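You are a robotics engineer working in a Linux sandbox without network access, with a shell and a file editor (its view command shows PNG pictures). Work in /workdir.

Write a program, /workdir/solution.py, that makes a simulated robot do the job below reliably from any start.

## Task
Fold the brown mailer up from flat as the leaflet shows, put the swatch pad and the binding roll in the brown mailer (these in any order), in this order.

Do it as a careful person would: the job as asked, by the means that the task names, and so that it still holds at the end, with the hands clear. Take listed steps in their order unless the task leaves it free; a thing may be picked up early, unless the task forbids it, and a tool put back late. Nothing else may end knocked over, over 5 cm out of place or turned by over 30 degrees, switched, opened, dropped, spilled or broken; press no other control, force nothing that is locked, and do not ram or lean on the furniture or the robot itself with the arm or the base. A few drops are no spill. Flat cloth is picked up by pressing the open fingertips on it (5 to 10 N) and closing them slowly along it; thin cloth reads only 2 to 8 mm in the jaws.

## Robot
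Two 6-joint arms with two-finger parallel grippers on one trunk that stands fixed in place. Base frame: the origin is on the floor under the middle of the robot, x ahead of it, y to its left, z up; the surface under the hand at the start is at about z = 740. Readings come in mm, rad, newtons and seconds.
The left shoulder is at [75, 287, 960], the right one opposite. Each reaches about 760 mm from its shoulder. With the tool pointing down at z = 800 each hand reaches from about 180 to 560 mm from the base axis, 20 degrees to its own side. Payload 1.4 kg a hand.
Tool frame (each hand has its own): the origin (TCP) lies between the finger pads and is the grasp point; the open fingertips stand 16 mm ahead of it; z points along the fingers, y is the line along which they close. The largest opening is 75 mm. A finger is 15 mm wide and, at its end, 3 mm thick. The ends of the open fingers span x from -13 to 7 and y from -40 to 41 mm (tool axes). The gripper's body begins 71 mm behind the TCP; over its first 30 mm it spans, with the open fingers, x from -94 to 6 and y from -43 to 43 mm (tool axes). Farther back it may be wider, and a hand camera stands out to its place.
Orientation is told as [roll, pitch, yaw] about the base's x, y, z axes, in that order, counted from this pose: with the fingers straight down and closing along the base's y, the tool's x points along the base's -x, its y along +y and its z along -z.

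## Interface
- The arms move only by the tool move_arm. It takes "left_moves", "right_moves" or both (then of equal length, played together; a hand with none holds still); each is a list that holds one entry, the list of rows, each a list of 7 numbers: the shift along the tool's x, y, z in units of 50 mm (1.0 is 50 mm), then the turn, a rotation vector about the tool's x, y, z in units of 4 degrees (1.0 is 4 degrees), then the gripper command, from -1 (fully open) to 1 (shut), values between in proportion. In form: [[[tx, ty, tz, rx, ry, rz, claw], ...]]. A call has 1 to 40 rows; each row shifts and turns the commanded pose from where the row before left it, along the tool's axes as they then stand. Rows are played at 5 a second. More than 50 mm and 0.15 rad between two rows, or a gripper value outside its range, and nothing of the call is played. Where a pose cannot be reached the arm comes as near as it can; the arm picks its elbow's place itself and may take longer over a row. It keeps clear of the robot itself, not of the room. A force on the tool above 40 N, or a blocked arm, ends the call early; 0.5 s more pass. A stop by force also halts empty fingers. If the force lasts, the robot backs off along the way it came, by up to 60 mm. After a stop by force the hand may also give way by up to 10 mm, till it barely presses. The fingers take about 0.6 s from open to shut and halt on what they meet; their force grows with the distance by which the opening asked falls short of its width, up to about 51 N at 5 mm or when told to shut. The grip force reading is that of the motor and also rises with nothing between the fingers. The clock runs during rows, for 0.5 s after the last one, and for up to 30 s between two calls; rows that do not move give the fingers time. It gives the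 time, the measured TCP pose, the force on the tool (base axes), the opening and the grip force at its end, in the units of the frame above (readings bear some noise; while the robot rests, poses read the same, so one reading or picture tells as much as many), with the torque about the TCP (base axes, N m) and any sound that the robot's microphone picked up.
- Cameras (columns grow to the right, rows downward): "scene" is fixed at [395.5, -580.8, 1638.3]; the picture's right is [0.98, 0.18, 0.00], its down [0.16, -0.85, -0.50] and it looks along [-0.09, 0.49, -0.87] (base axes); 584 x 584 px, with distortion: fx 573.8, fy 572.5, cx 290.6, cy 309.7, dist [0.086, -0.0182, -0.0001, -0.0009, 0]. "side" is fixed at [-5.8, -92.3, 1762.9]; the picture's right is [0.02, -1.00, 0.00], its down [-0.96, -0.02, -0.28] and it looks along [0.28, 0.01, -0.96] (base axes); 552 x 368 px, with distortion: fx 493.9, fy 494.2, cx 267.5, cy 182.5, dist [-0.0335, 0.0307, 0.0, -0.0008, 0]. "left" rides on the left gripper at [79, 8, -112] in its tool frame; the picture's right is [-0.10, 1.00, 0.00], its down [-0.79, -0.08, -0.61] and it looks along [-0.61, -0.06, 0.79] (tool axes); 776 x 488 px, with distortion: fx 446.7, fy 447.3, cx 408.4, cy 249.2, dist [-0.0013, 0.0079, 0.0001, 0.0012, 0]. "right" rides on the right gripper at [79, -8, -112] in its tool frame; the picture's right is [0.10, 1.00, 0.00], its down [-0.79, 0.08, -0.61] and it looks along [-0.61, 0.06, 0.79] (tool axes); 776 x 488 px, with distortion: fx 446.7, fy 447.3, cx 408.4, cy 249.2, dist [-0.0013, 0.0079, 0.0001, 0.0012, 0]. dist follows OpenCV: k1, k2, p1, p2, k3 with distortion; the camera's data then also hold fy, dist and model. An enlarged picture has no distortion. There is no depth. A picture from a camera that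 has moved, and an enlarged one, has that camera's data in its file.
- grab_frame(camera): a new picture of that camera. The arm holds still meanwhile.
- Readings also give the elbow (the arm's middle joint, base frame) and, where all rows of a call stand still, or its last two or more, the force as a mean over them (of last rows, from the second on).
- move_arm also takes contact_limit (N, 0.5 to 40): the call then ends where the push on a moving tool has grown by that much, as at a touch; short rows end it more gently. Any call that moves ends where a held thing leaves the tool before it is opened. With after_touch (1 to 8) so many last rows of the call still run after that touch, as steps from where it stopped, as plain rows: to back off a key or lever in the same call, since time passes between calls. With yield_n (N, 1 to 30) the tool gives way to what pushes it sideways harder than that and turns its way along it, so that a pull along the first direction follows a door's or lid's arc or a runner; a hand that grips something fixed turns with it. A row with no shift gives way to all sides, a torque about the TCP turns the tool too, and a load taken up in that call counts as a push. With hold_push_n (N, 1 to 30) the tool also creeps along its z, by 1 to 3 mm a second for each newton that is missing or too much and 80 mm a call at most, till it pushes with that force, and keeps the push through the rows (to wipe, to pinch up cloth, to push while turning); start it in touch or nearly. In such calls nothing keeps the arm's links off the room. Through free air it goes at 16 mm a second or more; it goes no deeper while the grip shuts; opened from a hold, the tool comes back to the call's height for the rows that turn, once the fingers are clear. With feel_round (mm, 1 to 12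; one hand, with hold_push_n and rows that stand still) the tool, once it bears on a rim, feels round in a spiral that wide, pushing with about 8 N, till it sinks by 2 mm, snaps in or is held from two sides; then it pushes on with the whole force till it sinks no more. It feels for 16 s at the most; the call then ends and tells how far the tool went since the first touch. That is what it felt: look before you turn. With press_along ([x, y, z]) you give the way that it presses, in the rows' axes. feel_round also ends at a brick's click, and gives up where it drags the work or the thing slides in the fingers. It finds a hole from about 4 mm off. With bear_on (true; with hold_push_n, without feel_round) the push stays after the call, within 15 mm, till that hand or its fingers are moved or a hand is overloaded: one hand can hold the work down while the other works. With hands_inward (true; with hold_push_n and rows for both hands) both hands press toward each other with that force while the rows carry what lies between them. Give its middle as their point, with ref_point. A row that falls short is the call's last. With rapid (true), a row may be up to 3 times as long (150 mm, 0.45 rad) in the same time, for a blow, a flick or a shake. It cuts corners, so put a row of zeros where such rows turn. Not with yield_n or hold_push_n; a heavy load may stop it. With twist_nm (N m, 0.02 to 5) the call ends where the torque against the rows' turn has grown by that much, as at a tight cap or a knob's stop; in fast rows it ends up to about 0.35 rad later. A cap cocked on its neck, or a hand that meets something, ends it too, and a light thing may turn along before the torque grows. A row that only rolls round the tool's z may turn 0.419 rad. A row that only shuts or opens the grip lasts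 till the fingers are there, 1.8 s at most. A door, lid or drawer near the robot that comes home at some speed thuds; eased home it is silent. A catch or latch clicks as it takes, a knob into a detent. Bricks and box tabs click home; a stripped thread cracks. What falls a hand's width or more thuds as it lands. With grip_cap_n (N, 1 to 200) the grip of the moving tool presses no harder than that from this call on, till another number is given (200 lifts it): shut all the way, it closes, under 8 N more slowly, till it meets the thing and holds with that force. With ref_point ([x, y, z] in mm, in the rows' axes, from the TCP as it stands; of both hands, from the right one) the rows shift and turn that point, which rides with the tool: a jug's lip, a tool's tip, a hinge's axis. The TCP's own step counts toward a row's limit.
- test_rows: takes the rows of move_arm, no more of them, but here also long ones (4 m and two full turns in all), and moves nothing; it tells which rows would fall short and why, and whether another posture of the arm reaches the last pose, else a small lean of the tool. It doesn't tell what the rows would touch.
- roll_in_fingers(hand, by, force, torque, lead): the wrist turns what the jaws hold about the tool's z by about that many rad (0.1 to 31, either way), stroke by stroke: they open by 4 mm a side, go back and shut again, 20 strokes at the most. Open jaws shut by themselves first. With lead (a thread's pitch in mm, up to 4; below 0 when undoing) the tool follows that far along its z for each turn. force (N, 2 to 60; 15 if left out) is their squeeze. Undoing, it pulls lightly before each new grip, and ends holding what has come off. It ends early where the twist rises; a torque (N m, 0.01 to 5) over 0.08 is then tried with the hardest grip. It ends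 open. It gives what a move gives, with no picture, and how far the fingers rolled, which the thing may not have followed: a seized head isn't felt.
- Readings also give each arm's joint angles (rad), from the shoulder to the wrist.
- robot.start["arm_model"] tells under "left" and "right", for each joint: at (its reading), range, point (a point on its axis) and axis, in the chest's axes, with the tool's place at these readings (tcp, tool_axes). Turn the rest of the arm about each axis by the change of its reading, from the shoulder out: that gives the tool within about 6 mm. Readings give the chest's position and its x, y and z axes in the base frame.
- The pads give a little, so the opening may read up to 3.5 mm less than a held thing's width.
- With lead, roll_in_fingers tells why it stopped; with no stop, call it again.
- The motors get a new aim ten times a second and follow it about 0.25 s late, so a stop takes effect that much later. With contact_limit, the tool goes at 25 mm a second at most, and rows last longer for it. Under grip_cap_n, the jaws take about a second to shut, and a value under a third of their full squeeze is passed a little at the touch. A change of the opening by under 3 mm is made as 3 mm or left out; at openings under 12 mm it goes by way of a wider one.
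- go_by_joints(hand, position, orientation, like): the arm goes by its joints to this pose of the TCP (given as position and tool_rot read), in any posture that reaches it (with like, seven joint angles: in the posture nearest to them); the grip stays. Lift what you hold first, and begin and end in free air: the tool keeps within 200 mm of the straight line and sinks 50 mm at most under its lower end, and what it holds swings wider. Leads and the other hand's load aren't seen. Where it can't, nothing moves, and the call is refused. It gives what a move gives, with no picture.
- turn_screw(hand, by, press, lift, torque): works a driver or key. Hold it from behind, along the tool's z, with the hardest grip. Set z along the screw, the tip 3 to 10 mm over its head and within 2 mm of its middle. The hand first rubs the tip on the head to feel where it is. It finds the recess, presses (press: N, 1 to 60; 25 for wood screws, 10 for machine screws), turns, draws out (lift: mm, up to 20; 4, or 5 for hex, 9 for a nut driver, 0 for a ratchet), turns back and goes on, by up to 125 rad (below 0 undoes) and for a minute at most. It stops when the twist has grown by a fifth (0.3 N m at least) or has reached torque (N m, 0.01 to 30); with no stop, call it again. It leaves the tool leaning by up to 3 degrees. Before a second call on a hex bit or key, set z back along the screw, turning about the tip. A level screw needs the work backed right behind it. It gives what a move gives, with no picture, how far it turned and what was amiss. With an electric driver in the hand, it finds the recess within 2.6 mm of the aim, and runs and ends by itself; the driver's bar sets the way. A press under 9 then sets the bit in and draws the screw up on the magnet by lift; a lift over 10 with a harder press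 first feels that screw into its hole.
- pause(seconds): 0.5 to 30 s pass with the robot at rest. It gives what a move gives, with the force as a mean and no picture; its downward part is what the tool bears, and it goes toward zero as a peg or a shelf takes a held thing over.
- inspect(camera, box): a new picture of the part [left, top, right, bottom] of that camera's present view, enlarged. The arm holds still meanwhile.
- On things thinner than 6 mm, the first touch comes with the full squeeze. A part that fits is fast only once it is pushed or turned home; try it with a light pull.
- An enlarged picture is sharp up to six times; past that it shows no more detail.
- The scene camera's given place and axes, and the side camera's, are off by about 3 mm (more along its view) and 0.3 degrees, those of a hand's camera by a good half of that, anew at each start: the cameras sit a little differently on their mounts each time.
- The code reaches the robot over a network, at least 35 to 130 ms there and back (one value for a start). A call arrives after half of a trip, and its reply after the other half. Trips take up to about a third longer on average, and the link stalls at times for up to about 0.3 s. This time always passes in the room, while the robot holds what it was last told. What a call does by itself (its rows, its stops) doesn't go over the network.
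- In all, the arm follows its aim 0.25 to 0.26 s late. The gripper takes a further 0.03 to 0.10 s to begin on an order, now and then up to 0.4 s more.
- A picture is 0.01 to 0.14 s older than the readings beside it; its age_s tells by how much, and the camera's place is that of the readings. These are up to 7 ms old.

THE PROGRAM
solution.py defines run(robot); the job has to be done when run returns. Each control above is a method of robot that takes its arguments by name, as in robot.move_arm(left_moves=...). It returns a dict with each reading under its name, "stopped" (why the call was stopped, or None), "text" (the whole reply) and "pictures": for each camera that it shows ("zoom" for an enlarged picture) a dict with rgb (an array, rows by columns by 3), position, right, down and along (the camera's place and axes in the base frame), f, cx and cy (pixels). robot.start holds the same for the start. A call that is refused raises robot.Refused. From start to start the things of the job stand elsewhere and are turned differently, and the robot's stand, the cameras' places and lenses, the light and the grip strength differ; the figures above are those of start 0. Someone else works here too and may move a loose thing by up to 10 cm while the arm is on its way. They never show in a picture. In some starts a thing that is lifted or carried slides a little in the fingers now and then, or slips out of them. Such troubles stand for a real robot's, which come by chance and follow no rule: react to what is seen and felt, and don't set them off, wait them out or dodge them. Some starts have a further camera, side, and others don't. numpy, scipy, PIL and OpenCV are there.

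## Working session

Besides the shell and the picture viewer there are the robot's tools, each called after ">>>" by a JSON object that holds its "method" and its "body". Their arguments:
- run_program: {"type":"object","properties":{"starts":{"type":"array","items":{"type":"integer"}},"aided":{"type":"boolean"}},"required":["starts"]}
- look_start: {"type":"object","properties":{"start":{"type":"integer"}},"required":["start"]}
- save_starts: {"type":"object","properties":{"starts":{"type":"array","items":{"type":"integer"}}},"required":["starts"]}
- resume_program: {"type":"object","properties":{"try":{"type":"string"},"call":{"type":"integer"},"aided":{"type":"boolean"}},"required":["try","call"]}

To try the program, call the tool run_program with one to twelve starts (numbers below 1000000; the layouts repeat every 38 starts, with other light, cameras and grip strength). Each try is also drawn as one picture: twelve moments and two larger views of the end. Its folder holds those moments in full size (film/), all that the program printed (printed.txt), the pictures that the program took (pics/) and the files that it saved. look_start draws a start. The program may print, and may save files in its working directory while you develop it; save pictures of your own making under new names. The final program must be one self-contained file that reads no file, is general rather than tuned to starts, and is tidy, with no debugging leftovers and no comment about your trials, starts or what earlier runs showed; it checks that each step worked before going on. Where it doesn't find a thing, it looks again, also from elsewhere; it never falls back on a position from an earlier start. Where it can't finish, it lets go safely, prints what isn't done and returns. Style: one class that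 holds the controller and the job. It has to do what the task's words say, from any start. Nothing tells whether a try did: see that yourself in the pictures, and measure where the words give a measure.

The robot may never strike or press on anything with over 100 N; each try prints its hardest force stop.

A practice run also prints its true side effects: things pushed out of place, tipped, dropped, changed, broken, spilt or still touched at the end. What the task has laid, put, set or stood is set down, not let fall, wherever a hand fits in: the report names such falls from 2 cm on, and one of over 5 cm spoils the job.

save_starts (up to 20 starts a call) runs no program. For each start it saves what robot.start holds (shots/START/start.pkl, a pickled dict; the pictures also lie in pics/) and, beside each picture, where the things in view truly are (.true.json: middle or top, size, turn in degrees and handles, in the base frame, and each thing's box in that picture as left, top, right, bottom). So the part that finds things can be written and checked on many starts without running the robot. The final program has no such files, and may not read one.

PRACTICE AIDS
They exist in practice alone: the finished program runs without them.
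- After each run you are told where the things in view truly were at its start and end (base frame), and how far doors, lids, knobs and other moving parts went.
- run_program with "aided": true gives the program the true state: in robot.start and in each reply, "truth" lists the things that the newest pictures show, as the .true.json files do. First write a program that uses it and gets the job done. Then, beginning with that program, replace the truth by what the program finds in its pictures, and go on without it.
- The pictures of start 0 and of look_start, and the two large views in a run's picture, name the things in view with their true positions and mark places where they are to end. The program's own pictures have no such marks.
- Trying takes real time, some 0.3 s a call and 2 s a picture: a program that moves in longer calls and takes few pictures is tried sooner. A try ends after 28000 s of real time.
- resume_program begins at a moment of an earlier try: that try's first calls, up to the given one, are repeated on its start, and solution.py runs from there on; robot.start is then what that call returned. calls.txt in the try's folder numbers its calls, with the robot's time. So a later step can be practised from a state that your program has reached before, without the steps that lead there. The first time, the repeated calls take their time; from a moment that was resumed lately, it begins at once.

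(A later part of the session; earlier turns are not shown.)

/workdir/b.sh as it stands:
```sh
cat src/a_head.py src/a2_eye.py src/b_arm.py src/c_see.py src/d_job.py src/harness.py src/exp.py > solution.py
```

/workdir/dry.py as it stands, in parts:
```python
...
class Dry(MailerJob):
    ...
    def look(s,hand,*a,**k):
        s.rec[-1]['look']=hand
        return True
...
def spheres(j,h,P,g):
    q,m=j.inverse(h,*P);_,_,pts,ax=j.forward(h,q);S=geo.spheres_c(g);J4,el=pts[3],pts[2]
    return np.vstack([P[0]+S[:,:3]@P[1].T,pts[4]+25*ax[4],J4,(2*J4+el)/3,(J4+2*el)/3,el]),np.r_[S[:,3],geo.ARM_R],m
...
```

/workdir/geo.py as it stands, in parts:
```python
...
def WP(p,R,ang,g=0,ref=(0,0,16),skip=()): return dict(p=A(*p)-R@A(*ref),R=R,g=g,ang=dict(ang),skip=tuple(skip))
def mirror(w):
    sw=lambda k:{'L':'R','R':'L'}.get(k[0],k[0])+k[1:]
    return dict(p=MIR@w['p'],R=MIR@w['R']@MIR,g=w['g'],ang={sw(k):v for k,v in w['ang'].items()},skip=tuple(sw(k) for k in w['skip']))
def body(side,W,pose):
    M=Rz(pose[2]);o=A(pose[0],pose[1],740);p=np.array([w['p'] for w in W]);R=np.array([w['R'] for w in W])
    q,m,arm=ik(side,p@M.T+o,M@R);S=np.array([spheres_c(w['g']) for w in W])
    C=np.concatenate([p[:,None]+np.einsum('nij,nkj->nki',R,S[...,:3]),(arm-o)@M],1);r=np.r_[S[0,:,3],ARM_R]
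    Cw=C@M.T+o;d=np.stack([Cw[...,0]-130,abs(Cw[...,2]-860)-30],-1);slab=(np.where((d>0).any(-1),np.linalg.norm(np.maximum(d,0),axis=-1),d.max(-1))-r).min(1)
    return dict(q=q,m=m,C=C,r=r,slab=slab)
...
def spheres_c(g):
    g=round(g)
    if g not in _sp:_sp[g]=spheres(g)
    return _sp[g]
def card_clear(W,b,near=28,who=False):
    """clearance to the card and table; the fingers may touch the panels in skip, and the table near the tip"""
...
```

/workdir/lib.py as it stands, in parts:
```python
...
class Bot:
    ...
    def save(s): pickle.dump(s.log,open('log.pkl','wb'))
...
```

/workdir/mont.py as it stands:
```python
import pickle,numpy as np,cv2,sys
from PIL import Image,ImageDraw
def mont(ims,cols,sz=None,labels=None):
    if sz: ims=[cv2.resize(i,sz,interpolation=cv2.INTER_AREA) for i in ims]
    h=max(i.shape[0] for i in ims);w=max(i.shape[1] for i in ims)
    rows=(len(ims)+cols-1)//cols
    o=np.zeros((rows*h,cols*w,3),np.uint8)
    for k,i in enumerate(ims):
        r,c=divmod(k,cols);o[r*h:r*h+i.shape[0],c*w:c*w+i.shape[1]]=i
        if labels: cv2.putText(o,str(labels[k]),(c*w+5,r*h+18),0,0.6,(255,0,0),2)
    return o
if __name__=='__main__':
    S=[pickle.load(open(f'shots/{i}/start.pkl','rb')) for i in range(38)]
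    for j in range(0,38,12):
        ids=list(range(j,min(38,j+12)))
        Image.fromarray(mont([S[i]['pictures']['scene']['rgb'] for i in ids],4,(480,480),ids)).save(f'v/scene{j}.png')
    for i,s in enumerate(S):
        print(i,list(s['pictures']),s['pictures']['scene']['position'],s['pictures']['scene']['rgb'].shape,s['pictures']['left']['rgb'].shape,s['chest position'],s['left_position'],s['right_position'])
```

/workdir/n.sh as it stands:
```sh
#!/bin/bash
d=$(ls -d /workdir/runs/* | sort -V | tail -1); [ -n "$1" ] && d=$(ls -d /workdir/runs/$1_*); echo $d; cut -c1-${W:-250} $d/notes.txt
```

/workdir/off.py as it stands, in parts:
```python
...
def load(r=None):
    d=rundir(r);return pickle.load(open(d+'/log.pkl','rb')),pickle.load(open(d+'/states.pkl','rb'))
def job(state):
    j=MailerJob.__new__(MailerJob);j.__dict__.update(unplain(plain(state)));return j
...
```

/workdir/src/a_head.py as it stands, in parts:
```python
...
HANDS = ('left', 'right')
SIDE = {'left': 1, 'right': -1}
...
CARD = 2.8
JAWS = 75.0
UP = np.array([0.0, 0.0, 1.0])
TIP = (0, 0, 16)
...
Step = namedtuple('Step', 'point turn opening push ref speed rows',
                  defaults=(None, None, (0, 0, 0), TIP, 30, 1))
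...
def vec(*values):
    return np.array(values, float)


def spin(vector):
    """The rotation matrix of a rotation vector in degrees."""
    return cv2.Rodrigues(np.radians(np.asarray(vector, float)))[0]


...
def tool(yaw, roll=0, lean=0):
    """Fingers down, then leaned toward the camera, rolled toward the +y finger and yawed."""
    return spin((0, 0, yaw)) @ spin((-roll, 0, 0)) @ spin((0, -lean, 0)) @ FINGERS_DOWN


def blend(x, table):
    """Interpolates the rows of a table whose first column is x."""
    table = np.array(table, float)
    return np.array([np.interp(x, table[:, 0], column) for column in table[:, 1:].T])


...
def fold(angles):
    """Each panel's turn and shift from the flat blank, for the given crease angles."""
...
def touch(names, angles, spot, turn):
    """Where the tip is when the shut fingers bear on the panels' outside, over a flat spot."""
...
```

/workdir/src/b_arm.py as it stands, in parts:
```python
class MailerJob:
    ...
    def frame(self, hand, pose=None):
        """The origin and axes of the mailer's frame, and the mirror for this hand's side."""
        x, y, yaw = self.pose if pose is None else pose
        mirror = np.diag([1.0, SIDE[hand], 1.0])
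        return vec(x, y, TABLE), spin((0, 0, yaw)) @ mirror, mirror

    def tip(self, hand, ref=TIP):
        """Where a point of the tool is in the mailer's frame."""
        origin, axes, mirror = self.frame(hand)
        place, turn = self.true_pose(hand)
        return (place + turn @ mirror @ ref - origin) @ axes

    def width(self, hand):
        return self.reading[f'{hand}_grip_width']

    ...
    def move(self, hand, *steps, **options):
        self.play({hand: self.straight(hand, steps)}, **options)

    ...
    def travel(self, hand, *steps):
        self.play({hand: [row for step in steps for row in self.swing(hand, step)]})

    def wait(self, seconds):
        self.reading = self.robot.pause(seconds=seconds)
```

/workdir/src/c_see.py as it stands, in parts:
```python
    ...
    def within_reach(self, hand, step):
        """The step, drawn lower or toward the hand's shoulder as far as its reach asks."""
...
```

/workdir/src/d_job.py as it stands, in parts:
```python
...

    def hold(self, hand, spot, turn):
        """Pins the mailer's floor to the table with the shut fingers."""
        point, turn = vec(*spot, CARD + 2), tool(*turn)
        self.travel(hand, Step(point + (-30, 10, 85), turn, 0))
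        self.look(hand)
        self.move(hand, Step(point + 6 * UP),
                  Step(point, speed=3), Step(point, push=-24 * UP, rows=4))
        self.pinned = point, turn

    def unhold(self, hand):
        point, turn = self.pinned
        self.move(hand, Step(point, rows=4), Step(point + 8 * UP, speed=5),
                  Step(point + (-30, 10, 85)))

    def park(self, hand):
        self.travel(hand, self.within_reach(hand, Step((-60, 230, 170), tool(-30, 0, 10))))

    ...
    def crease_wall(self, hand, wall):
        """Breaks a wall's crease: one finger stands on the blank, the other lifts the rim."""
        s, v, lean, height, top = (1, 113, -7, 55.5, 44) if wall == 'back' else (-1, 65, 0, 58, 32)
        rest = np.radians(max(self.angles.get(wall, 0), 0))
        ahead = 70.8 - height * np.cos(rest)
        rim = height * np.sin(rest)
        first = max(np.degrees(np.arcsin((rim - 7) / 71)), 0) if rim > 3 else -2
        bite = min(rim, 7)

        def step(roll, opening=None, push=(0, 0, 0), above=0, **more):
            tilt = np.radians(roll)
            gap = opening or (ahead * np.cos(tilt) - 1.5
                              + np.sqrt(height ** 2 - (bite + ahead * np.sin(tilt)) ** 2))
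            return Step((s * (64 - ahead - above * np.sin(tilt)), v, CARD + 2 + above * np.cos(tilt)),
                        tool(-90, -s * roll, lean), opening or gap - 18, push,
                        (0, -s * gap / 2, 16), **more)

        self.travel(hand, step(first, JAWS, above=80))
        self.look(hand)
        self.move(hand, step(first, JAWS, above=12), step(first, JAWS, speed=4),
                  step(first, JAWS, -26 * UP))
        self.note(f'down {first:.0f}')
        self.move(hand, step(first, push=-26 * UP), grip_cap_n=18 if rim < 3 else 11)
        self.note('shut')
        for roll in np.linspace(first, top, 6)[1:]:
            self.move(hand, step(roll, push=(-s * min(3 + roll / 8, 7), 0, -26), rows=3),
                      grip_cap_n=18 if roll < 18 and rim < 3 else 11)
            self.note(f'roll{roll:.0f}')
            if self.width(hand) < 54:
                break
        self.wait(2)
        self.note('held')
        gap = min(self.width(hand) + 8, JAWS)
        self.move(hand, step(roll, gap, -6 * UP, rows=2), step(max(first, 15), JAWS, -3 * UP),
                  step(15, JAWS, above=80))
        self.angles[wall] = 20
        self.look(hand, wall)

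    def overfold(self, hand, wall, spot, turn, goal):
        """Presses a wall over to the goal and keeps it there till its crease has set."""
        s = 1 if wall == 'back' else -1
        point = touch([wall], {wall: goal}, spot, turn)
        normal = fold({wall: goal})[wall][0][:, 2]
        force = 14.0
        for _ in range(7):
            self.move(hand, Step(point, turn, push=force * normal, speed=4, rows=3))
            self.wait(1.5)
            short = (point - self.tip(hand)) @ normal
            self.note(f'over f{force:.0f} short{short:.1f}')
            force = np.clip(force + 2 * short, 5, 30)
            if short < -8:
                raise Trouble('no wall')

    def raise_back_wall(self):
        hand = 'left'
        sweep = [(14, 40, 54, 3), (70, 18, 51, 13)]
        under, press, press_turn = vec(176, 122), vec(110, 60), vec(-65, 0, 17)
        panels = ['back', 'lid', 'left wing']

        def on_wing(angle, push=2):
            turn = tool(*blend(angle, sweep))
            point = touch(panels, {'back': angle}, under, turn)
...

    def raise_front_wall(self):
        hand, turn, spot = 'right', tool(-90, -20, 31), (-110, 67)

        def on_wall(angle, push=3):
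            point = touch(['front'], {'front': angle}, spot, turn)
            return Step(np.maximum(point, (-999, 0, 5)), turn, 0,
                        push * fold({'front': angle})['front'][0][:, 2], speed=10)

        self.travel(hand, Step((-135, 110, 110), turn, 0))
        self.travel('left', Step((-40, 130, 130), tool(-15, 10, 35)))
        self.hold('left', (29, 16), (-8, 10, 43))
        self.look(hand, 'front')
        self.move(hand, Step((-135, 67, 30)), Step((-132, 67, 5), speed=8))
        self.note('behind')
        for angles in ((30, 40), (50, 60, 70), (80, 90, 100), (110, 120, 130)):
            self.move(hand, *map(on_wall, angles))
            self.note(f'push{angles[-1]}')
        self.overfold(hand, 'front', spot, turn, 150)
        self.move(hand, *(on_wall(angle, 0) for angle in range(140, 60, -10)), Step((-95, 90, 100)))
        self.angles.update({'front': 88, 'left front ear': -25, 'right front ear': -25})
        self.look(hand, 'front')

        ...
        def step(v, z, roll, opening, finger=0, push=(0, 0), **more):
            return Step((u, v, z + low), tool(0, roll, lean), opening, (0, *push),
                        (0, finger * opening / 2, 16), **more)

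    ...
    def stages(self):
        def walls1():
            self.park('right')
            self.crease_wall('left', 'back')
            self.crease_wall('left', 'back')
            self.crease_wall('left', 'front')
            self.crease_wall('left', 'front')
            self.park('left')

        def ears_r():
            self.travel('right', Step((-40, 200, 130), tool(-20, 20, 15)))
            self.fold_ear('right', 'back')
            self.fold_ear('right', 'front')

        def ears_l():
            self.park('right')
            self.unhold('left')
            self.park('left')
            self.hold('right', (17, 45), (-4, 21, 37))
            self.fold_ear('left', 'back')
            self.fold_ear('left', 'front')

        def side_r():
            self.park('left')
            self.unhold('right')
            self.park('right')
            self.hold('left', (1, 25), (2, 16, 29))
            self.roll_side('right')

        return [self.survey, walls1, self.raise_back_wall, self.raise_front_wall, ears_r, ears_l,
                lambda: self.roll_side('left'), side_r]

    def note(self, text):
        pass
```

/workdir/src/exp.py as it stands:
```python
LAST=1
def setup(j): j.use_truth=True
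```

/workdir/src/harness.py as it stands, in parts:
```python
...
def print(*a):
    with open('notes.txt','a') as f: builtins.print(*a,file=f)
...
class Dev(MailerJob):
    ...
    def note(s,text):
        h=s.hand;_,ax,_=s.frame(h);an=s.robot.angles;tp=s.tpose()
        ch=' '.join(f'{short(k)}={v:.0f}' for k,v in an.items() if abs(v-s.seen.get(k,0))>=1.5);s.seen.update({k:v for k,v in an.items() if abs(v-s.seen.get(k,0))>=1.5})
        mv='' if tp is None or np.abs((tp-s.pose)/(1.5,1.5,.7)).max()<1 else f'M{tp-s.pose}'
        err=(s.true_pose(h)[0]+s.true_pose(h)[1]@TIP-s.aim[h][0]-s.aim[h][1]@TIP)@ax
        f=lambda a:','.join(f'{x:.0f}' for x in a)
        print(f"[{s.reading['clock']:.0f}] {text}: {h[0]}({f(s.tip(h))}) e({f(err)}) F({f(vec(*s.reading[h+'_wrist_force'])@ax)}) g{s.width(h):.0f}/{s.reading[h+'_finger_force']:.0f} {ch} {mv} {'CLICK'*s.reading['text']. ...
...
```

```bash
cd /workdir; python3 - <<'E'
s=open('src/d_job.py').read()
a=s.index("    def raise_back_wall(self):");b=s.index("    def raise_front_wall(self):")
new='''    def lift_lid(self):
        """Takes the lid's wing between the open fingers and swings the back wall up with it."""
        hand = 'left'
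        table = [(10, 38, 68, 10), (35, 32, 76, 25), (50, 28, 75, 38), (70, 20, 68, 52),
                 (90, 14, 62, 65), (120, 15, 62, 72)]

        def under(angle, push=2, out=0, above=0):
            yaw, roll, twist = blend(angle, table)
            turn, shift = fold({'back': angle})['back']
            return Step(turn @ (198, 142 + out, 0) + shift + above * UP,
                        tool(yaw, roll) @ spin((0, 0, twist)), JAWS, push * turn[:, 2],
                        (5.5, JAWS / 2, -24), 12)

        first = max(self.angles['back'] - 4, 9.5)
        self.travel(hand, under(first, 0, 60, 80))
        self.look(hand, 'back')
        self.move(hand, under(first, 0, 50, 10), under(first, 0, 40))
        self.note('beside')
        self.move(hand, under(first, 0))
        self.note('under')
        for angles in ((20, 30), (40, 50), (60, 70), (80, 90), (100, 110, 120)):
            self.move(hand, *(under(angle) for angle in angles if angle > first))
            self.note(f'lift{angles[-1]}')
        self.wait(4)
        self.move(hand, *(under(angle, 0) for angle in range(110, 50, -10)), under(55, 0, 60))
        self.angles['back'] = 58
        self.look(hand, 'back')

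    def raise_back_wall(self):
        hand, panels = 'left', ['back', 'lid', 'left wing']
        # Wall angle, the tool's yaw, roll and lean, the spot of the card under the tip.
        table = [(45, 35, 52, 0, 200, 108), (70, 25, 45, 0, 200, 108), (90, 10, 30, 5, 190, 102),
                 (110, -15, 15, 10, 155, 82), (130, -50, 5, 15, 116, 62), (140, -65, 0, 17, 110, 60)]

        def behind(angle, push=3, out=0):
            *turn, u, v = blend(angle, table)
            turn, normal = tool(*turn), fold({'back': angle})['back'][0][:, 2]
            point = touch(panels, {'back': angle}, (u, v), turn)
            return Step(point + (0, out, 0), turn, 0, push * normal, speed=12)

        first = self.angles['back'] - 7
        self.travel(hand, behind(first, 0, 65))
        self.move(hand, behind(first, 0))
        self.note('under')
        for angle in range(60, 141, 10):
            if angle > first:
                self.move(hand, behind(angle - 5), behind(angle))
                self.note(f'sweep{angle}')
        self.overfold(hand, 'back', table[-1][4:], tool(*table[-1][1:4]), 150)
        self.move(hand, *(behind(angle, 0) for angle in range(140, 70, -5)), behind(75, 0, 70))
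        self.angles.update({'back': 88, 'left back ear': -25, 'right back ear': -25})
        self.travel(hand, Step((0, 210, 150), tool(-30, 10, 15)))
        self.look(hand, 'back')
        self.unhold('right')

'''
s=s[:a]+new+s[b:]
s=s.replace('''        for roll in np.linspace(first, top, 6)[1:]:
            self.move(hand, step(roll, push=(-s * min(3 + roll / 8, 7), 0, -26), rows=3),
                      grip_cap_n=18 if roll < 18 and rim < 3 else 11)
            self.note(f'roll{roll:.0f}')
            if self.width(hand) < 54:
                break
        self.wait(2)
        self.note('held')
        gap = min(self.width(hand) + 8, JAWS)
        self.move(hand, step(roll, gap, -6 * UP, rows=2), step(max(first, 15), JAWS, -3 * UP),
                  step(15, JAWS, above=80))
''','''        for roll in np.linspace(first, top, 5)[1:]:
            try:
                self.move(hand, step(roll, push=(-s * min(3 + roll / 8, 7), 0, -26), rows=3),
                          grip_cap_n=18 if roll < 18 and rim < 3 else 12)
            except Trouble:
                break
            self.note(f'roll{roll:.0f}')
            if self.width(hand) < 54:
                break
        else:
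            self.wait(4)
        self.note('held')
        self.move(hand, step(roll, JAWS, -6 * UP, rows=3), step(max(first, 15), JAWS, -3 * UP),
                  step(15, JAWS, above=80))
''')
s=s.replace("(1, 113, -7, 55.5, 44)","(1, 113, -7, 55.5, 35)")
s=s.replace('''            self.crease_wall('left', 'back')
            self.crease_wall('left', 'back')
            self.crease_wall('left', 'front')
            self.crease_wall('left', 'front')
            self.park('left')
''','''            self.crease_wall('left', 'front')
            self.crease_wall('left', 'back')
            self.park('left')

        def lid():
            self.hold('right', (-30, 55), (-100, -50, 8))
            self.lift_lid()
''')
s=s.replace("walls1, self.raise_back_wall,","walls1, lid, self.raise_back_wall,")
open('src/d_job.py','w').write(s)
E
echo "LAST=3
def setup(j): j.use_truth=True" > src/exp.py; sh b.sh; python3 smoke.py 70 1; python3 dry.py "[(378,-22,8),(378,280,10),(410,125,12),(464,0,15),(464,280,15)]"
```

```text
Traceback (most recent call last):
  File "/workdir/solution.py", line 1021, in run
    if first<=i<=LAST: j.checkpoint(i);st()
                                       ~~^^
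  File "/workdir/solution.py", line 775, in raise_back_wall
    self.overfold(hand, 'back', table[-1][4:], tool(*table[-1][1:4]), 150)
    ~~~~~~~~~~~~~^^^^^^^^^^^^^^^^^^^^^^^^^^^^^^^^^^^^^^^^^^^^^^^^^^^^^^^^^
  File "/workdir/solution.py", line 725, in overfold
    raise Trouble('no wall')
<run_path>.Trouble: no wall


resume 070_start25 [['32', '29.5']]
(378, -22, 8) 373 hold<lid r slab 13 [-30,-55,5]M; raise_back_wall<raise_back_wall l card 11 [152,153,121]F; unhold<raise_back_wall r slab 13 [-30,-55,5]M
the left hand cannot reach [308. 434. 864.] fold_ear<ears_l
(378, 280, 10) 261 raise_back_wall<raise_back_wall l card 9 [146,153,120]F; fold_ear<ears_l l ik 9 [-37,144,87]M
(410, 125, 12) 372 raise_back_wall<raise_back_wall l card 12 [152,153,122]F
the left hand cannot reach [483. 109. 838.] crease_wall<walls1
(464, 0, 15) 17 crease_wall<walls1 l ik 5 [11,84,86]F
the left hand cannot reach [581. 496. 824.] raise_back_wall<raise_back_wall
(464, 280, 15) 57 lift_lid<lid l ik 5 [221,159,139]F; raise_back_wall<raise_back_wall l card 11 [150,154,121]F; raise_back_wall<raise_back_wall l ik 1 [173,166,82]F
```

>>> {"method": "resume_program", "body": {"try": "070_start25", "call": 31, "aided": true}}

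```text
start 25: the program ran to its end; ended at 160 s after 69 calls; force stops 0; side effects: mailer is still touched; mailer front is still touched; picture: runs/071_start25/film.png
truly, at the start (base frame, mm): brown mailer middle [410.0, 125.0, 741.0], turned -78.0 degrees; swatch pad middle [557.0, -105.0, 752.0], turned 164.0 degrees; brown mailer inside top [414.0, 126.0, 743.0], turned -78.0 degrees; binding roll middle [386.0, -208.0, 756.0], turned 56.0 degrees; brown mailer left outer wall middle [382.0, 254.0, 741.0], turned to 0.0 degrees (shut 90.0, open 0.0); brown mailer left wall top middle [375.0, 286.0, 741.0], turned to 0.0 degrees (shut 90.0, open 0.0); brown mailer left front ear middle [293.0, 231.0, 741.0], turned to 0.0 degrees (shut 90.0, open 0.0); brown mailer left back ear middle [472.0, 270.0, 741.0], turned to 0.0 degrees (shut 90.0, open 0.0); brown mailer left inner wall middle [368.0, 317.0, 741.0], turned to 0.0 degrees (shut 90.0, open 0.0); brown mailer front wall middle [320.0, 105.0, 741.0], turned to 0.0 degrees (shut 90.0, open 0.0); brown mailer right inner wall middle [452.0, -67.0, 741.0], turned to 0.0 degrees (shut 90.0, open 0.0); brown mailer back wall middle [501.0, 145.0, 741.0], turned to 0.0 degrees (shut 90.0, open 0.0); brown mailer right front ear middle [348.0, -20.0, 741.0], turned to -0.0 degrees (shut 90.0, open 0.0); brown mailer right wall top middle [445.0, -36.0, 741.0], turned to 0.0 degrees (shut 90.0, open 0.0); brown mailer right outer wall middle [439.0, -5.0, 741.0], turned to 0.0 degrees (shut 90.0, open 0.0); brown mailer left lid wing middle [568.0, 276.0, 741.0], turned to 0.0 degrees (shut 90.0, open 0.0)
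truly, at the end (base frame, mm): brown mailer middle [385.0, 104.0, 806.0], turned -78.0 degrees; swatch pad middle [557.0, -106.0, 752.0], turned 164.0 degrees; brown mailer inside top [389.0, 106.0, 808.0], turned -78.0 degrees; binding roll middle [386.0, -208.0, 756.0], turned 56.0 degrees; brown mailer front wall middle [295.0, 87.0, 815.0], turned to 19.1 degrees (shut 90.0, open 0.0); brown mailer right front ear middle [323.0, -32.0, 855.0], turned to -0.0 degrees (shut 90.0, open 0.0); brown mailer right outer wall middle [412.0, -19.0, 848.0], turned to -0.1 degrees (shut 90.0, open 0.0); brown mailer left lid wing middle [416.0, 261.0, 887.0], turned to 1.4 degrees (shut 90.0, open 0.0); brown mailer right wall top middle [419.0, -49.0, 858.0], turned to -0.0 degrees (shut 90.0, open 0.0); brown mailer back wall middle [444.0, 127.0, 834.0], turned to 92.8 degrees (shut 90.0, open 0.0); brown mailer right back ear middle [486.0, 17.0, 872.0], turned to -37.7 degrees (shut 90.0, open 0.0); brown mailer right inner wall middle [425.0, -78.0, 868.0], turned to -0.0 degrees (shut 90.0, open 0.0); brown mailer left back ear middle [436.0, 244.0, 795.0], turned to -37.7 degrees (shut 90.0, open 0.0); brown mailer left inner wall middle [344.0, 288.0, 749.0], turned to 0.6 degrees (shut 90.0, open 0.0); brown mailer right lid wing middle [463.0, 50.0, 958.0], turned to -0.0 degrees (shut 90.0, open 0.0); brown mailer lid middle [440.0, 155.0, 921.0], turned to -6.4 degrees (shut 90.0, open 0.0)
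truly, parts that move: brown mailer left outer wall turns from 90 (shut) to 0 (open) degrees: 0 at the start, 0 to 0.9 on the way, 0.1 at the end; brown mailer left wall top turns from 90 (shut) to 0 (open) degrees: 0 at the start, 0 to 0 on the way, 0 at the end; brown mailer left front ear turns from 90 (shut) to 0 (open) degrees: 0 at the start, 0 to 0 on the way, 0 at the end; brown mailer left back ear turns from 90 (shut) to 0 (open) degrees: 0 at the start, -70.1 to 9.2 on the way, -37.7 at the end; brown mailer left inner wall turns from 90 (shut) to 0 (open) degrees: 0 at the start, 0 to 0.6 on the way, 0.6 at the end; brown mailer front wall turns from 90 (shut) to 0 (open) degrees: 0 at the start, 0 to 41.1 on the way, 19.1 at the end; brown mailer right inner wall turns from 90 (shut) to 0 (open) degrees: 0 at the start, 0 to 0 on the way, -0 at the end; brown mailer back wall turns from 90 (shut) to 0 (open) degrees: 0 at the start, 0 to 158.5 on the way, 92.8 at the end
```

```bash
cd /workdir; W=130 ./n.sh
```

```text
/workdir/runs/071_start25
resumed /workdir/runs/070_start25/states.pkl 1
== stage 1 at 29.5
[34] look0: l(-92,65,84) e(0,0,0) F(1,-2,-1) g75/0   
[37] down -2: l(-89,69,5) e(0,4,1) F(-1,0,27) g75/0   
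[38] shut: l(-86,69,4) e(0,4,1) F(-3,-3,28) g69/15   
[40] roll6: l(-87,68,10) e(-1,3,1) F(-5,-3,29) g69/16 front=10  
[42] roll15: l(-87,67,16) e(-3,2,2) F(-3,-2,30) g68/16 front=21  
[43] roll24: l(-87,67,22) e(-4,2,4) F(-6,-2,30) g67/10 front=31  
[45] roll32: l(-85,66,28) e(-6,1,6) F(-4,-3,32) g65/9 front=41  
[50] held: l(-85,66,28) e(-6,1,6) F(-5,-2,30) g65/9   
[52] look1: l(-68,64,93) e(-1,-1,1) F(1,-2,-1) g75/0 front=19  
[54] look2: l(88,113,84) e(-1,0,0) F(-3,1,0) g75/0   
[57] down -2: l(84,117,6) e(-2,4,3) F(0,-1,30) g75/0   
[58] shut: l(83,118,6) e(-1,5,3) F(1,-1,29) g70/15   
[60] roll7: l(83,117,11) e(0,4,1) F(6,0,30) g70/15 Lbe=4 back=11  
[62] roll16: l(81,118,15) e(0,5,1) F(6,0,29) g69/14 Lbe=8 back=23  
[64] roll26: l(80,118,21) e(1,5,2) F(7,2,26) g66/10 back=34  
[66] roll35: l(77,118,26) e(1,5,3) F(5,2,30) g64/8 back=46  
[70] held: l(78,117,26) e(2,4,3) F(5,2,27) g62/8   
[73] look3: l(64,113,91) e(0,0,-1) F(-1,1,-1) g74/0 Lbe=0 back=14 lid=-2  
== stage 2 at 75.6
[79] look4: r(-60,66,91) e(0,1,1) F(1,-1,0) g0/40   
[84] look5: l(225,161,124) e(-2,0,0) F(-3,0,2) g74/0   
[87] beside: l(226,141,45) e(0,0,1) F(-2,0,0) g74/0   
[88] under: l(227,101,43) e(0,0,0) F(0,1,0) g74/0   
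[90] lift30: l(199,95,91) e(0,-2,-1) F(1,1,-2) g75/0 back=26 Lw=4 lid=1  
[92] lift50: l(158,91,124) e(1,0,-1) F(2,0,-4) g75/0 back=41 Lw=10 lid=5  
[93] lift70: l(105,89,136) e(2,1,-1) F(2,0,-1) g75/1 back=58 Lw=14 lid=8  
[95] lift90: l(49,91,135) e(3,0,-1) F(4,3,-1) g75/1 back=79 Lw=12  
[96] lift120: l(-23,92,114) e(0,0,0) F(4,1,0) g75/1 back=117 Lw=5  
[106] look6: l(145,150,129) e(1,-1,0) F(-1,-2,1) g74/0 back=62 Lw=2 lid=1  
== stage 3 at 105.5
[111] under: l(178,109,87) e(0,1,-1) F(2,1,1) g0/29 back=57  
[112] sweep60: l(158,105,102) e(-5,-3,1) F(2,1,-2) g0/29 back=65  
[114] sweep70: l(133,105,119) e(-5,-3,0) F(0,0,-1) g0/29 back=73  
[115] sweep80: l(105,103,126) e(-7,-2,0) F(5,0,0) g0/29 back=82  
[116] sweep90: l(74,101,126) e(-7,-1,-1) F(3,1,0) g0/29 back=91 lid=2  
[118] sweep100: l(46,92,109) e(-6,0,-1) F(2,1,-1) g0/29 back=104  
[119] sweep110: l(34,82,89) e(-5,0,0) F(4,0,1) g0/29 back=114  
[121] sweep120: l(31,71,67) e(-3,-1,1) F(1,1,1) g0/29 back=124  
[122] sweep130: l(30,63,46) e(-5,1,1) F(4,-1,6) g0/29 Lbe=-2 back=136 Rbe=-2  
[124] sweep140: l(24,62,39) e(-9,2,4) F(-1,0,16) g0/29 Lbe=-20 back=144 Rbe=-20 lid=-0  
[127] over f14 short-5.1: l(18,62,28) e(-9,2,-1) F(5,1,15) g0/29 Lbe=-70 back=158 Rbe=-70 lid=-22  
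[131] over f5 short-4.2: l(18,62,29) e(-9,2,0) F(1,1,11) g0/29 Lbe=-68 Rbe=-68 lid=-20  
[134] over f5 short-4.3: l(18,62,29) e(-9,2,0) F(1,-1,11) g0/29   
[138] over f5 short-4.1: l(18,62,29) e(-9,2,0) F(1,0,10) g0/30   
[141] over f5 short-4.1: l(18,62,29) e(-9,2,0) F(0,0,9) g0/29   
[144] over f5 short-4.1: l(18,62,29) e(-9,2,0) F(1,1,11) g0/29   
[148] over f5 short-4.1: l(18,62,29) e(-9,2,0) F(0,1,10) g0/29   
[158] look7: l(1,209,149) e(1,-1,-1) F(0,1,-1) g0/29 Lbe=-38 back=94 Rbe=-38 lid=-6  
== stage 4 at 160.4
```

```bash
cd /workdir; python3 -c "
from PIL import Image
im=Image.open('runs/071_start25/film.png');print(im.size);im.crop((0,400,1280,1000)).save('v/a.png')"
```

```text
(1280, 1000)
```

View /workdir/v/a.png

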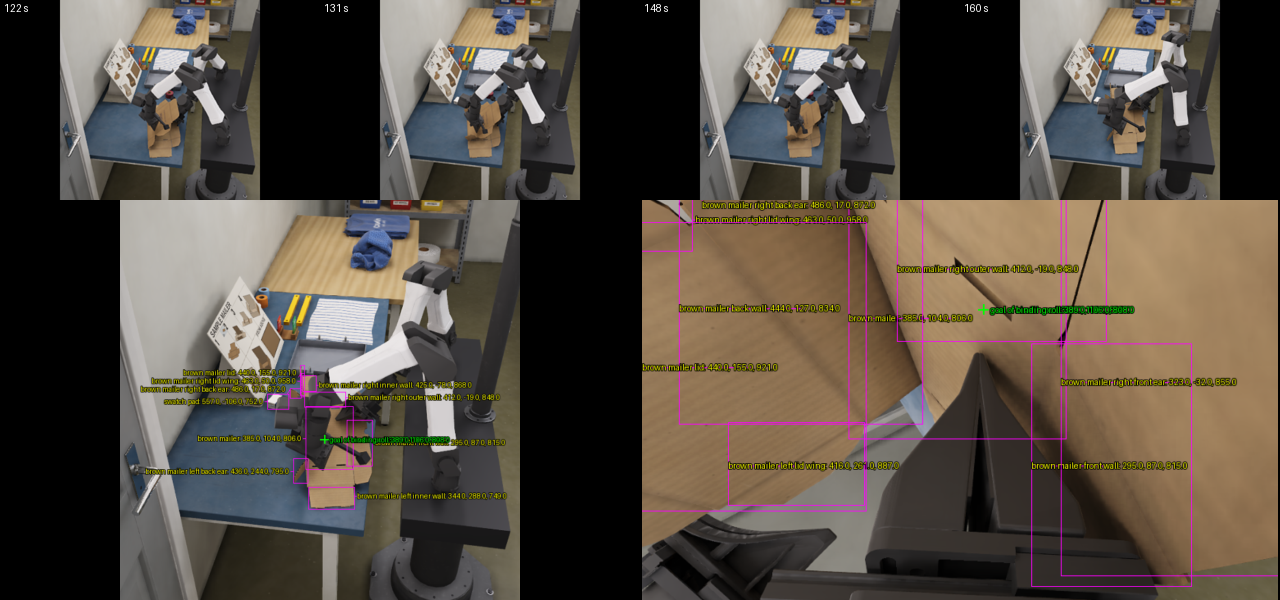

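```bash
cd /workdir; cat > t38.py <<'E'
exec(open('off.py').read())
L,S=load(71);j=job(S[3])
for e in L[4:]:
    j.reading=e['reading'];print(e['tag'],j.tip('right'),vec(*e['reading']['right_wrist_force'])@j.frame('right')[1],e['reading']['right_grip_width'],e['reading']['right_finger_force'],[t.get('centre') for n,t in e['T'].items() if n=='brown mailer'])
E
python3 t38.py; tail -5 runs/071_start25/calls.txt; cat runs/071_start25/printed.txt | tail -3
```

```text
79 [-53.2  62.  104.8] [ 0.9 -1.  -0.1] 0.0 39.9 [[410.0, 125.0, 742.0]]
84 [-30.4  51.2   4.5] [-3.9 -0.8 24.2] 0.0 40.9 [[410.0, 125.0, 741.0]]
106 [-30.2  51.1   4.6] [-3.2 -0.2 22.6] 0.0 40.8 [[410.0, 125.0, 741.0]]
158 [-29.6  51.4   5. ] [-2.5 -0.9 24.4] 0.0 39.7 [[411.0, 124.0, 741.0]]
96 147.9 s pause
97 155.3 s move_arm
98 157.6 s move_arm
99 157.8 s grab_frame
100 160.4 s move_arm
```

```bash
cd /workdir; python3 - <<'E'
s=open('src/harness.py').read()
s=s.replace("""        err=(s.true""","""        if s.robot.C.get('floor',(0,0,0))[2]>743: mv+=f" UP{s.robot.C['floor'][2]-741:.0f}"
        err=(s.true""")
open('src/harness.py','w').write(s)
E
cat > src/exp.py <<'E'
LAST=2
def setup(j):
    j.use_truth=True;st=j.stages()
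    def test():
        h='right'
        for spot,turn,fs,op in (((17,45),(-4,21,37),(16,24),0),((-30,55),(-100,-50,8),(10,14,18,24),0),((-30,55),(-100,-50,8),(18,24),4)):
            p,R=vec(*spot,CARD+2),tool(*turn);j.travel(h,Step(p+(0,0,50),R,op))
            for f in fs:
                j.move(h,Step(p+8*UP,None,op),Step(p,speed=3));j.note('touch');j.move(h,Step(p,push=-f*UP,rows=4));j.wait(5);j.note(f'f{f}')
                j.move(h,Step(p,rows=4),Step(p+20*UP,speed=5));j.note('up')
                if j.robot.C['floor'][2]>743:
                    j.move(h,Step(p+20*UP,None,20,rows=6));j.note('opened')
    j.stages=lambda:st[:2]+[test]
E
sh b.sh; python3 smoke.py 71 2
```

```text
Traceback (most recent call last):
  File "/workdir/solution.py", line 1022, in run
    if first<=i<=LAST: j.checkpoint(i);st()
                                       ~~^^
  File "/workdir/solution.py", line 1036, in test
    if j.robot.C['floor'][2]>743:
       ~~~~~~~~~^^^^^^^^^
KeyError: 'floor'


resume 071_start25 [['56', '75.6']]
```

```bash
cd /workdir; sed -i "s/j.robot.C\['floor'\]\[2\]/j.robot.C.get('floor',(0,0,0))[2]/" src/exp.py; sh b.sh; python3 smoke.py 71 2
```

```text
ok 90 s, 1371 chars
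resume 071_start25 [['56', '75.6']]
```

>>> {"method": "resume_program", "body": {"try": "071_start25", "call": 56, "aided": true}}

```text
start 25: the program ran to its end; ended at 179 s after 39 calls; force stops 0; side effects: mailer is still touched; picture: runs/072_start25/film.png
truly, at the start (base frame, mm): brown mailer middle [410.0, 125.0, 741.0], turned -78.0 degrees; swatch pad middle [557.0, -105.0, 752.0], turned 164.0 degrees; brown mailer inside top [414.0, 126.0, 743.0], turned -78.0 degrees; binding roll middle [386.0, -208.0, 756.0], turned 56.0 degrees; brown mailer left outer wall middle [382.0, 254.0, 741.0], turned to 0.0 degrees (shut 90.0, open 0.0); brown mailer left wall top middle [375.0, 286.0, 741.0], turned to 0.0 degrees (shut 90.0, open 0.0); brown mailer left front ear middle [293.0, 231.0, 741.0], turned to 0.0 degrees (shut 90.0, open 0.0); brown mailer left back ear middle [472.0, 270.0, 741.0], turned to 0.0 degrees (shut 90.0, open 0.0); brown mailer left inner wall middle [368.0, 317.0, 741.0], turned to 0.0 degrees (shut 90.0, open 0.0); brown mailer front wall middle [320.0, 105.0, 741.0], turned to 0.0 degrees (shut 90.0, open 0.0); brown mailer right inner wall middle [452.0, -67.0, 741.0], turned to 0.0 degrees (shut 90.0, open 0.0); brown mailer back wall middle [501.0, 145.0, 741.0], turned to 0.0 degrees (shut 90.0, open 0.0); brown mailer right front ear middle [348.0, -20.0, 741.0], turned to -0.0 degrees (shut 90.0, open 0.0); brown mailer right wall top middle [445.0, -36.0, 741.0], turned to 0.0 degrees (shut 90.0, open 0.0); brown mailer right outer wall middle [439.0, -5.0, 741.0], turned to 0.0 degrees (shut 90.0, open 0.0); brown mailer left lid wing middle [568.0, 276.0, 741.0], turned to 0.0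 degrees (shut 90.0, open 0.0)
truly, at the end (base frame, mm): brown mailer middle [404.0, 126.0, 748.0], turned -78.0 degrees; swatch pad middle [558.0, -105.0, 752.0], turned 164.0 degrees; brown mailer inside top [408.0, 127.0, 750.0], turned -78.0 degrees; binding roll middle [386.0, -208.0, 756.0], turned 56.0 degrees; brown mailer front wall middle [315.0, 107.0, 758.0], turned to 19.2 degrees (shut 90.0, open 0.0); brown mailer right outer wall middle [433.0, -3.0, 756.0], turned to 0.0 degrees (shut 90.0, open 0.0); brown mailer right front ear middle [344.0, -18.0, 765.0], turned to -0.0 degrees (shut 90.0, open 0.0); brown mailer right wall top middle [440.0, -35.0, 758.0], turned to -0.0 degrees (shut 90.0, open 0.0); brown mailer right inner wall middle [446.0, -66.0, 760.0], turned to -0.0 degrees (shut 90.0, open 0.0); brown mailer back wall middle [494.0, 146.0, 756.0], turned to 15.9 degrees (shut 90.0, open 0.0); brown mailer right back ear middle [520.0, 21.0, 763.0], turned to -0.0 degrees (shut 90.0, open 0.0); brown mailer left inner wall middle [362.0, 318.0, 742.0], turned to 1.0 degrees (shut 90.0, open 0.0); brown mailer left front ear middle [289.0, 233.0, 750.0], turned to 1.2 degrees (shut 90.0, open 0.0); brown mailer left outer wall middle [376.0, 255.0, 742.0], turned to 2.7 degrees (shut 90.0, open 0.0); brown mailer left wall top middle [369.0, 287.0, 742.0], turned to 1.0 degrees (shut 90.0, open 0.0); brown mailer lid middle [580.0, 166.0, 780.0], turned to -1.4 degrees (shut 90.0, open 0.0)
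truly, parts that move: brown mailer left outer wall turns from 90 (shut) to 0 (open) degrees: 0 at the start, 0 to 3.5 on the way, 2.7 at the end; brown mailer left wall top turns from 90 (shut) to 0 (open) degrees: 0 at the start, 0 to 1.6 on the way, 1 at the end; brown mailer left front ear turns from 90 (shut) to 0 (open) degrees: 0 at the start, 0 to 1.4 on the way, 1.2 at the end; brown mailer left back ear turns from 90 (shut) to 0 (open) degrees: 0 at the start, 0 to 9.2 on the way, 1.2 at the end; brown mailer left inner wall turns from 90 (shut) to 0 (open) degrees: 0 at the start, 0 to 1.3 on the way, 1 at the end; brown mailer front wall turns from 90 (shut) to 0 (open) degrees: 0 at the start, 0 to 41.1 on the way, 19.2 at the end; brown mailer right inner wall turns from 90 (shut) to 0 (open) degrees: 0 at the start, 0 to 0 on the way, -0 at the end; brown mailer back wall turns from 90 (shut) to 0 (open) degrees: 0 at the start, 0 to 45.6 on the way, 15.9 at the end
```

```bash
cd /workdir; W=130 ./n.sh
```

```text
/workdir/runs/072_start25
resumed /workdir/runs/071_start25/states.pkl 2
== stage 2 at 76.8
[81] touch: r(18,44,7) e(1,-1,2) F(-3,1,3) g0/40 front=19 back=14 lid=-2  
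[88] f16: r(20,40,9) e(3,-5,4) F(-2,1,20) g0/40   
[90] up: r(17,46,23) e(0,1,-1) F(1,-1,-1) g0/40   
[92] touch: r(18,45,7) e(1,0,3) F(-1,1,2) g0/40  M[ 2.1  2.  -0. ] 
[99] f24: r(17,41,5) e(0,-4,1) F(1,-1,24) g0/40  M[ 2.1  2.  -0. ] 
[101] up: r(16,46,24) e(-1,1,-1) F(1,0,-1) g0/40  M[ 2.5  2.7 -0.1] 
[106] touch: r(-30,55,6) e(0,0,1) F(-1,2,2) g0/40  M[ 2.7  2.9 -0.2] 
[114] f10: r(-28,53,8) e(2,-2,3) F(0,0,10) g0/40  M[ 2.7  2.9 -0.2] 
[116] up: r(-30,55,25) e(0,0,0) F(2,-1,-2) g0/40  M[ 2.7  2.9 -0.1] 
[117] touch: r(-30,55,6) e(0,0,2) F(-1,0,-1) g0/40  M[ 2.7  2.9 -0.2] 
[124] f14: r(-28,53,8) e(2,-2,3) F(-1,-2,12) g0/40  M[ 2.7  2.9 -0.2] 
[127] up: r(-30,55,24) e(0,0,-1) F(0,0,-2) g0/41  M[ 2.7  2.9 -0.2] 
[128] touch: r(-29,55,6) e(1,0,1) F(1,-1,1) g0/40  M[ 2.9  3.1 -0.2] 
[136] f18: r(-29,52,7) e(1,-3,3) F(-3,0,20) g0/40  M[ 3.   3.2 -0.1] 
[138] up: r(-30,55,25) e(0,0,0) F(1,-1,-2) g0/41  M[ 3.   3.2 -0.1] 
[139] touch: r(-30,55,6) e(0,0,1) F(0,-1,2) g0/41  M[ 3.   3.2 -0.1] 
[146] f24: r(-29,50,7) e(1,-5,2) F(0,-1,24) g0/40  M[ 3.1  3.2 -0.1] 
[149] up: r(-31,55,23) e(-1,0,-1) F(0,0,2) g0/40 Lo=2 M[2.  2.7 0.1] UP13 
[151] opened: r(-31,54,24) e(-1,-1,-1) F(0,0,-1) g20/0  M[-5.   1.3  0. ] UP7 
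[154] touch: r(-29,53,7) e(1,-2,2) F(-1,1,2) g4/0 Lo=0 M[ 1.5  3.9 -0.1] 
[161] f18: r(-28,51,9) e(2,-4,4) F(-4,1,21) g3/0  M[ 1.7  3.9 -0. ] 
[163] up: r(-30,54,24) e(0,-1,-1) F(1,-2,-1) g4/0 Lo=3 M[0.  3.1 0.1] UP12 
[166] opened: r(-32,53,24) e(-2,-2,-1) F(0,1,0) g21/0  M[-5.8  1.3  0. ] UP7 
[167] touch: r(-30,53,7) e(0,-2,2) F(-1,1,2) g3/0 Lo=0 M[0.1 5.  0.2] 
[174] f24: r(-31,49,5) e(-1,-6,1) F(-5,1,26) g1/0  M[0.2 5.  0.2] 
[177] up: r(-30,54,23) e(0,-1,-1) F(1,0,-1) g3/0 Lo=3 M[-0.6  3.7  0.3] UP11 
[179] opened: r(-30,54,25) e(0,-1,0) F(-1,1,0) g21/0  M[-5.8  1.5  0.3] UP7 
== stage 3 at 179.1
```

```bash
cd /workdir; cat > t39.py <<'E'
exec(open('dry.py').read().split("if __name__")[0])
import itertools
np.set_printoptions(precision=0,suppress=True,linewidth=200)
POSES=[(378,-22,8),(378,130,12),(385,280,10),(420,0,15),(420,260,15)]
recs={}
for q in POSES:
    j=Dry(30,q);j.rec=[]
    for h in HANDS: j.travel(h,j.within_reach(h,Step((20,170,190),tool(-75,0,10))))
    out=[];j.angles={'back':90,'front':20};j.pinned=vec(0,0,5),tool(0,0,30)
    for i,st in list(enumerate(j.stages()))[4:]:
        j.rec=[]
        try: st()
        except Trouble as e: print(q,e)
        out+=[(i,r) for r in j.rec if not r['free'] and r['fn'].split('<')[0] not in('hold','unhold')]
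    recs[q]=j,out
up={'B':92,'Lbe':-25,'Rbe':-25};up2=dict(up,F=90,Lfe=-25,Rfe=-25);E=lambda s:{s+'be':92,s+'fe':92}
def chain(s): return [{s+'O':o,s+'T':t,s+'I':i} for o,t,i in((0,0,0),(60,4,24),(92,5,26),(92,50,36),(92,54,60),(90,90,90))]
states={1:[dict(up,F=f) for f in range(20,156,11)]+[dict(up2,Rbe=a,Rfe=a) for a in range(-25,160,20)],
 2:[dict(up2,**E('R'),Lbe=a,Lfe=a) for a in range(-25,160,20)]+[{**up2,**E('R'),**E('L'),**c} for c in chain('L')],
 3:[{**up2,**E('R'),**E('L'),**chain('L')[-1],**c} for c in chain('R')]}
def ev(n,hand,stg,spot,turn,g):
    R=tool(*turn);w=geo.WP(vec(*spot,5),R,{},g);w=w if hand=='left' else geo.mirror(w);res=[]
    for q,(j,out) in recs.items():
        W=[dict(w,ang=a,skip=('base',)) for a in states[n]];b=geo.body(SIDE[hand],W,q);cc=geo.card_clear(W,b).min() if q==POSES[1] else 99
        key=(q,n)
        if key not in cache:
            S=[spheres(j,r['h'],r['P'][r['h']],r['g'][r['h']]) for i,r in out if i in stg and r['h']!=hand][::2];cache[key]=np.vstack([s[0] for s in S]),np.concatenate([s[1] for s in S])
        C2,r2=cache[key];C=b['C'][0]@spin((0,0,q[2])).T+(q[0],q[1],740)
        from scipy.spatial.distance import cdist
        res.append((b['m'][0],b['slab'][0],cc,(cdist(C,C2)-b['r'][:,None]-r2).min()))
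    return np.min(res,0)
cache={}
for n,hand,stg,old in ((1,'left',(4,5),((29,16),(-8,10,43))),(2,'right',(6,7),((17,45),(-4,21,37))),(3,'left',(8,),((1,25),(2,16,29)))):
    print(n,'old',ev(n,hand,stg,*old,0));res=[]
    for u,v,yaw,lean,g in itertools.product((0,15,30),(10,25,40),(-10,-25,-40,-55),(28,36,43),(50,)):
        e=ev(n,hand,stg,(u,v),(yaw,0,lean),g);res.append((min(e[0]-3,e[1],e[2]+12,e[3]),u,v,yaw,lean,g,e))
    for r in sorted(res,key=lambda r:-r[0])[:5]: print(r[1:])
E
time python3 t39.py
```

```text
1 old [83. 98. -4. 28.]
(15, 40, -10, 36, 50, array([92., 81.,  2., 24.]))
(0, 40, -25, 28, 50, array([113.,  78.,  -1.,  34.]))
(0, 25, -25, 28, 50, array([114.,  81.,  -1.,  21.]))
(15, 10, -25, 36, 50, array([99., 91., -1., 14.]))
(15, 25, -25, 36, 50, array([98., 88., -1., 27.]))
2 old [ 32. 105.  -3.  57.]
(15, 40, -40, 43, 50, array([ 28., 129.,   4.,  29.]))
(15, 25, -40, 43, 50, array([ 18., 113.,   4.,  18.]))
(15, 40, -25, 43, 50, array([ 24., 114.,   2.,  25.]))
(15, 40, -55, 43, 50, array([ 22., 130.,  -1.,  34.]))
(15, 25, -55, 43, 50, array([ 13., 116.,  -1.,  23.]))
3 old [100.  76.   7.  33.]
(0, 40, -10, 36, 50, array([79., 67.,  4., 19.]))
(15, 40, -10, 36, 50, array([92., 81.,  4., 15.]))
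(15, 25, -25, 43, 50, array([76., 87.,  4., 15.]))
(0, 40, -10, 28, 50, array([109.,  74.,   7.,  13.]))
(0, 25, -55, 36, 50, array([107., 110.,   1.,  13.]))
real	0m46.010s
user	0m43.646s
sys	0m2.421s
```

```bash
cd /workdir; python3 - <<'E'
s=open('t39.py').read()
s=s[:s.index("for n,hand,stg,old")]+'''
for n,hand,stg in ((1,'left',(4,5)),(2,'right',(6,7)),(3,'left',(8,))):
    res=[]
    for u,v,yaw,lean,g in itertools.product((8,15,22,29),(30,42),(-8,-18,-28,-38),(24,30,36,42),(50,)):
        e=ev(n,hand,stg,(u,v),(yaw,0,lean),g);res.append((min(e[0]-8,e[1],2*e[2]+8,e[3]),u,v,yaw,lean,g,e))
    for r in sorted(res,key=lambda r:-r[0])[:4]:
        w=geo.WP(vec(*r[1:3],5),tool(r[3],0,r[4]),{},50);w=w if hand=='left' else geo.mirror(w);W=[dict(w,ang=a,skip=('base',)) for a in states[n]]
        c,nm=geo.card_clear(W,geo.body(SIDE[hand],W,POSES[1]),who=True);k=c.argmin();print(n,r[1:],nm[k],geo.spheres_c(50)[min(nm[k][1],len(geo.spheres_c(50))-1)],k)
'''
open('t39.py','w').write(s)
E
python3 t39.py
```

```text
1 (15, 42, -8, 36, 50, array([92., 81.,  2., 23.])) ('F', 29) [ -1. -32. -28.   7.] 11
1 (15, 30, -8, 36, 50, array([93., 83.,  2., 11.])) ('F', 29) [ -1. -32. -28.   7.] 11
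1 (8, 30, -8, 36, 50, array([87., 77.,  1., 10.])) ('F', 29) [ -1. -32. -28.   7.] 11
1 (8, 42, -8, 30, 50, array([108.,  79.,   1.,  23.])) ('F', 21) [  2. -30. -14.   4.] 12
2 (15, 42, -38, 42, 50, array([ 25., 126.,   3.,  29.])) ('lid', 49) [-80. -36. -61.  12.] 0
2 (15, 42, -28, 42, 50, array([ 23., 117.,   4.,  27.])) ('Rfe', 55) [ -4. -36. -61.  12.] 0
2 (15, 30, -38, 42, 50, array([ 18., 113.,   3.,  20.])) ('lid', 49) [-80. -36. -61.  12.] 0
2 (22, 42, -28, 42, 50, array([ 18., 111.,   1.,  28.])) ('lid', 49) [-80. -36. -61.  12.] 0
3 (22, 30, -18, 42, 50, array([80., 89.,  5., 20.])) ('LI', 54) [ -4.  36. -61.  12.] 0
3 (15, 30, -18, 42, 50, array([74., 83.,  5., 18.])) ('LT', 54) [ -4.  36. -61.  12.] 0
3 (8, 30, -18, 36, 50, array([89., 77.,  9., 17.])) ('LT', 54) [ -4.  36. -61.  12.] 0
3 (8, 30, -28, 36, 50, array([94., 82.,  5., 16.])) ('lid', 48) [-80.  36. -61.  12.] 0
```

```bash
cd /workdir; python3 - <<'E'
s=open('src/d_job.py').read()
a=s.index("    def hold(self");b=s.index("    def park(")
s=s[:a]+'''    def hold(self, hand, spot, turn, opening=50):
        """Pins the mailer's floor to the table with the fingertips."""
        point, turn = vec(*spot, CARD + 2), tool(*turn)
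        self.travel(hand, Step(point + (-30, 10, 85), turn, opening))
        self.look(hand)
        self.move(hand, Step(point + 6 * UP), Step(point, speed=3),
                  Step(point, push=-(22 if opening else 14) * UP, rows=4))
        self.note('hold')

    def unhold(self, hand):
        origin, axes, _ = self.frame(hand)
        place, turn = self.aim[hand]
        point = (place + turn @ TIP - origin) @ axes
        self.move(hand, Step(point, rows=4), Step(point + 8 * UP, speed=5),
                  Step(point + (-30, 10, 85)))
        self.note('unhold')

'''+s[b:]
a=s.index("    def overfold(self");b=s.index("    def lift_lid(")
s=s[:a]+'''    def overfold(self, hand, wall, spot, turn, goal):
        """Presses a wall over to the goal and keeps it there till its crease has set."""
        point = touch([wall], {wall: goal}, spot, turn)
        normal = fold({wall: goal})[wall][0][:, 2]
        force = 3.0
        for _ in range(7):
            self.move(hand, Step(point, turn, push=force * (normal - UP) / 2, speed=3, rows=4))
            short = (point - self.tip(hand)) @ normal
            self.note(f'over f{force:.0f} short{short:.1f}')
            if short < 0.7 or force > 20:
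                break
            force += min(1 + 1.5 * short, 5)
        self.wait(15)
        self.note('held')

'''+s[b:]
s=s.replace("(-30, 55), (-100, -50, 8))","(-26, 55), (-100, -50, 8), 0)")
s=s.replace("(29, 16), (-8, 10, 43)","(16, 40), (-10, 0, 34)").replace("(17, 45), (-4, 21, 37)","(15, 40), (-32, 0, 42)").replace("(1, 25), (2, 16, 29)","(8, 30), (-20, 0, 36)")
s=s.replace("def behind(angle, push=3,","def behind(angle, push=1.5,").replace("15, 116, 62), (140, -65, 0, 17, 110, 60)]","15, 112, 62), (140, -65, 0, 17, 106, 60)]")
s=s.replace("tool(*table[-1][1:4]), 150)","tool(*table[-1][1:4]), 151)").replace("spot, turn, 150)","spot, turn, 151)").replace("(-110, 67)","(-108, 67)")
s=s.replace('''        for angle in range(60, 141, 10):
            if angle > first:
                self.move(hand, behind(angle - 5), behind(angle))
                self.note(f'sweep{angle}')
''','''        self.move(hand, *map(behind, np.linspace(first + 5, 135, 16)))
        self.note('sweep')
''')
s=s.replace('''        for angles in ((20, 30), (40, 50), (60, 70), (80, 90), (100, 110, 120)):
            self.move(hand, *(under(angle) for angle in angles if angle > first))
            self.note(f'lift{angles[-1]}')
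''','''        self.move(hand, *map(under, np.linspace(first + 8, 120, 12)))
        self.note('lift')
''')
open('src/d_job.py','w').write(s)
E
echo "LAST=4
def setup(j): j.use_truth=True" > src/exp.py; sh b.sh; python3 smoke.py 71 2
```

```text
ok 103 s, 1489 chars
resume 071_start25 [['56', '75.6']]
```

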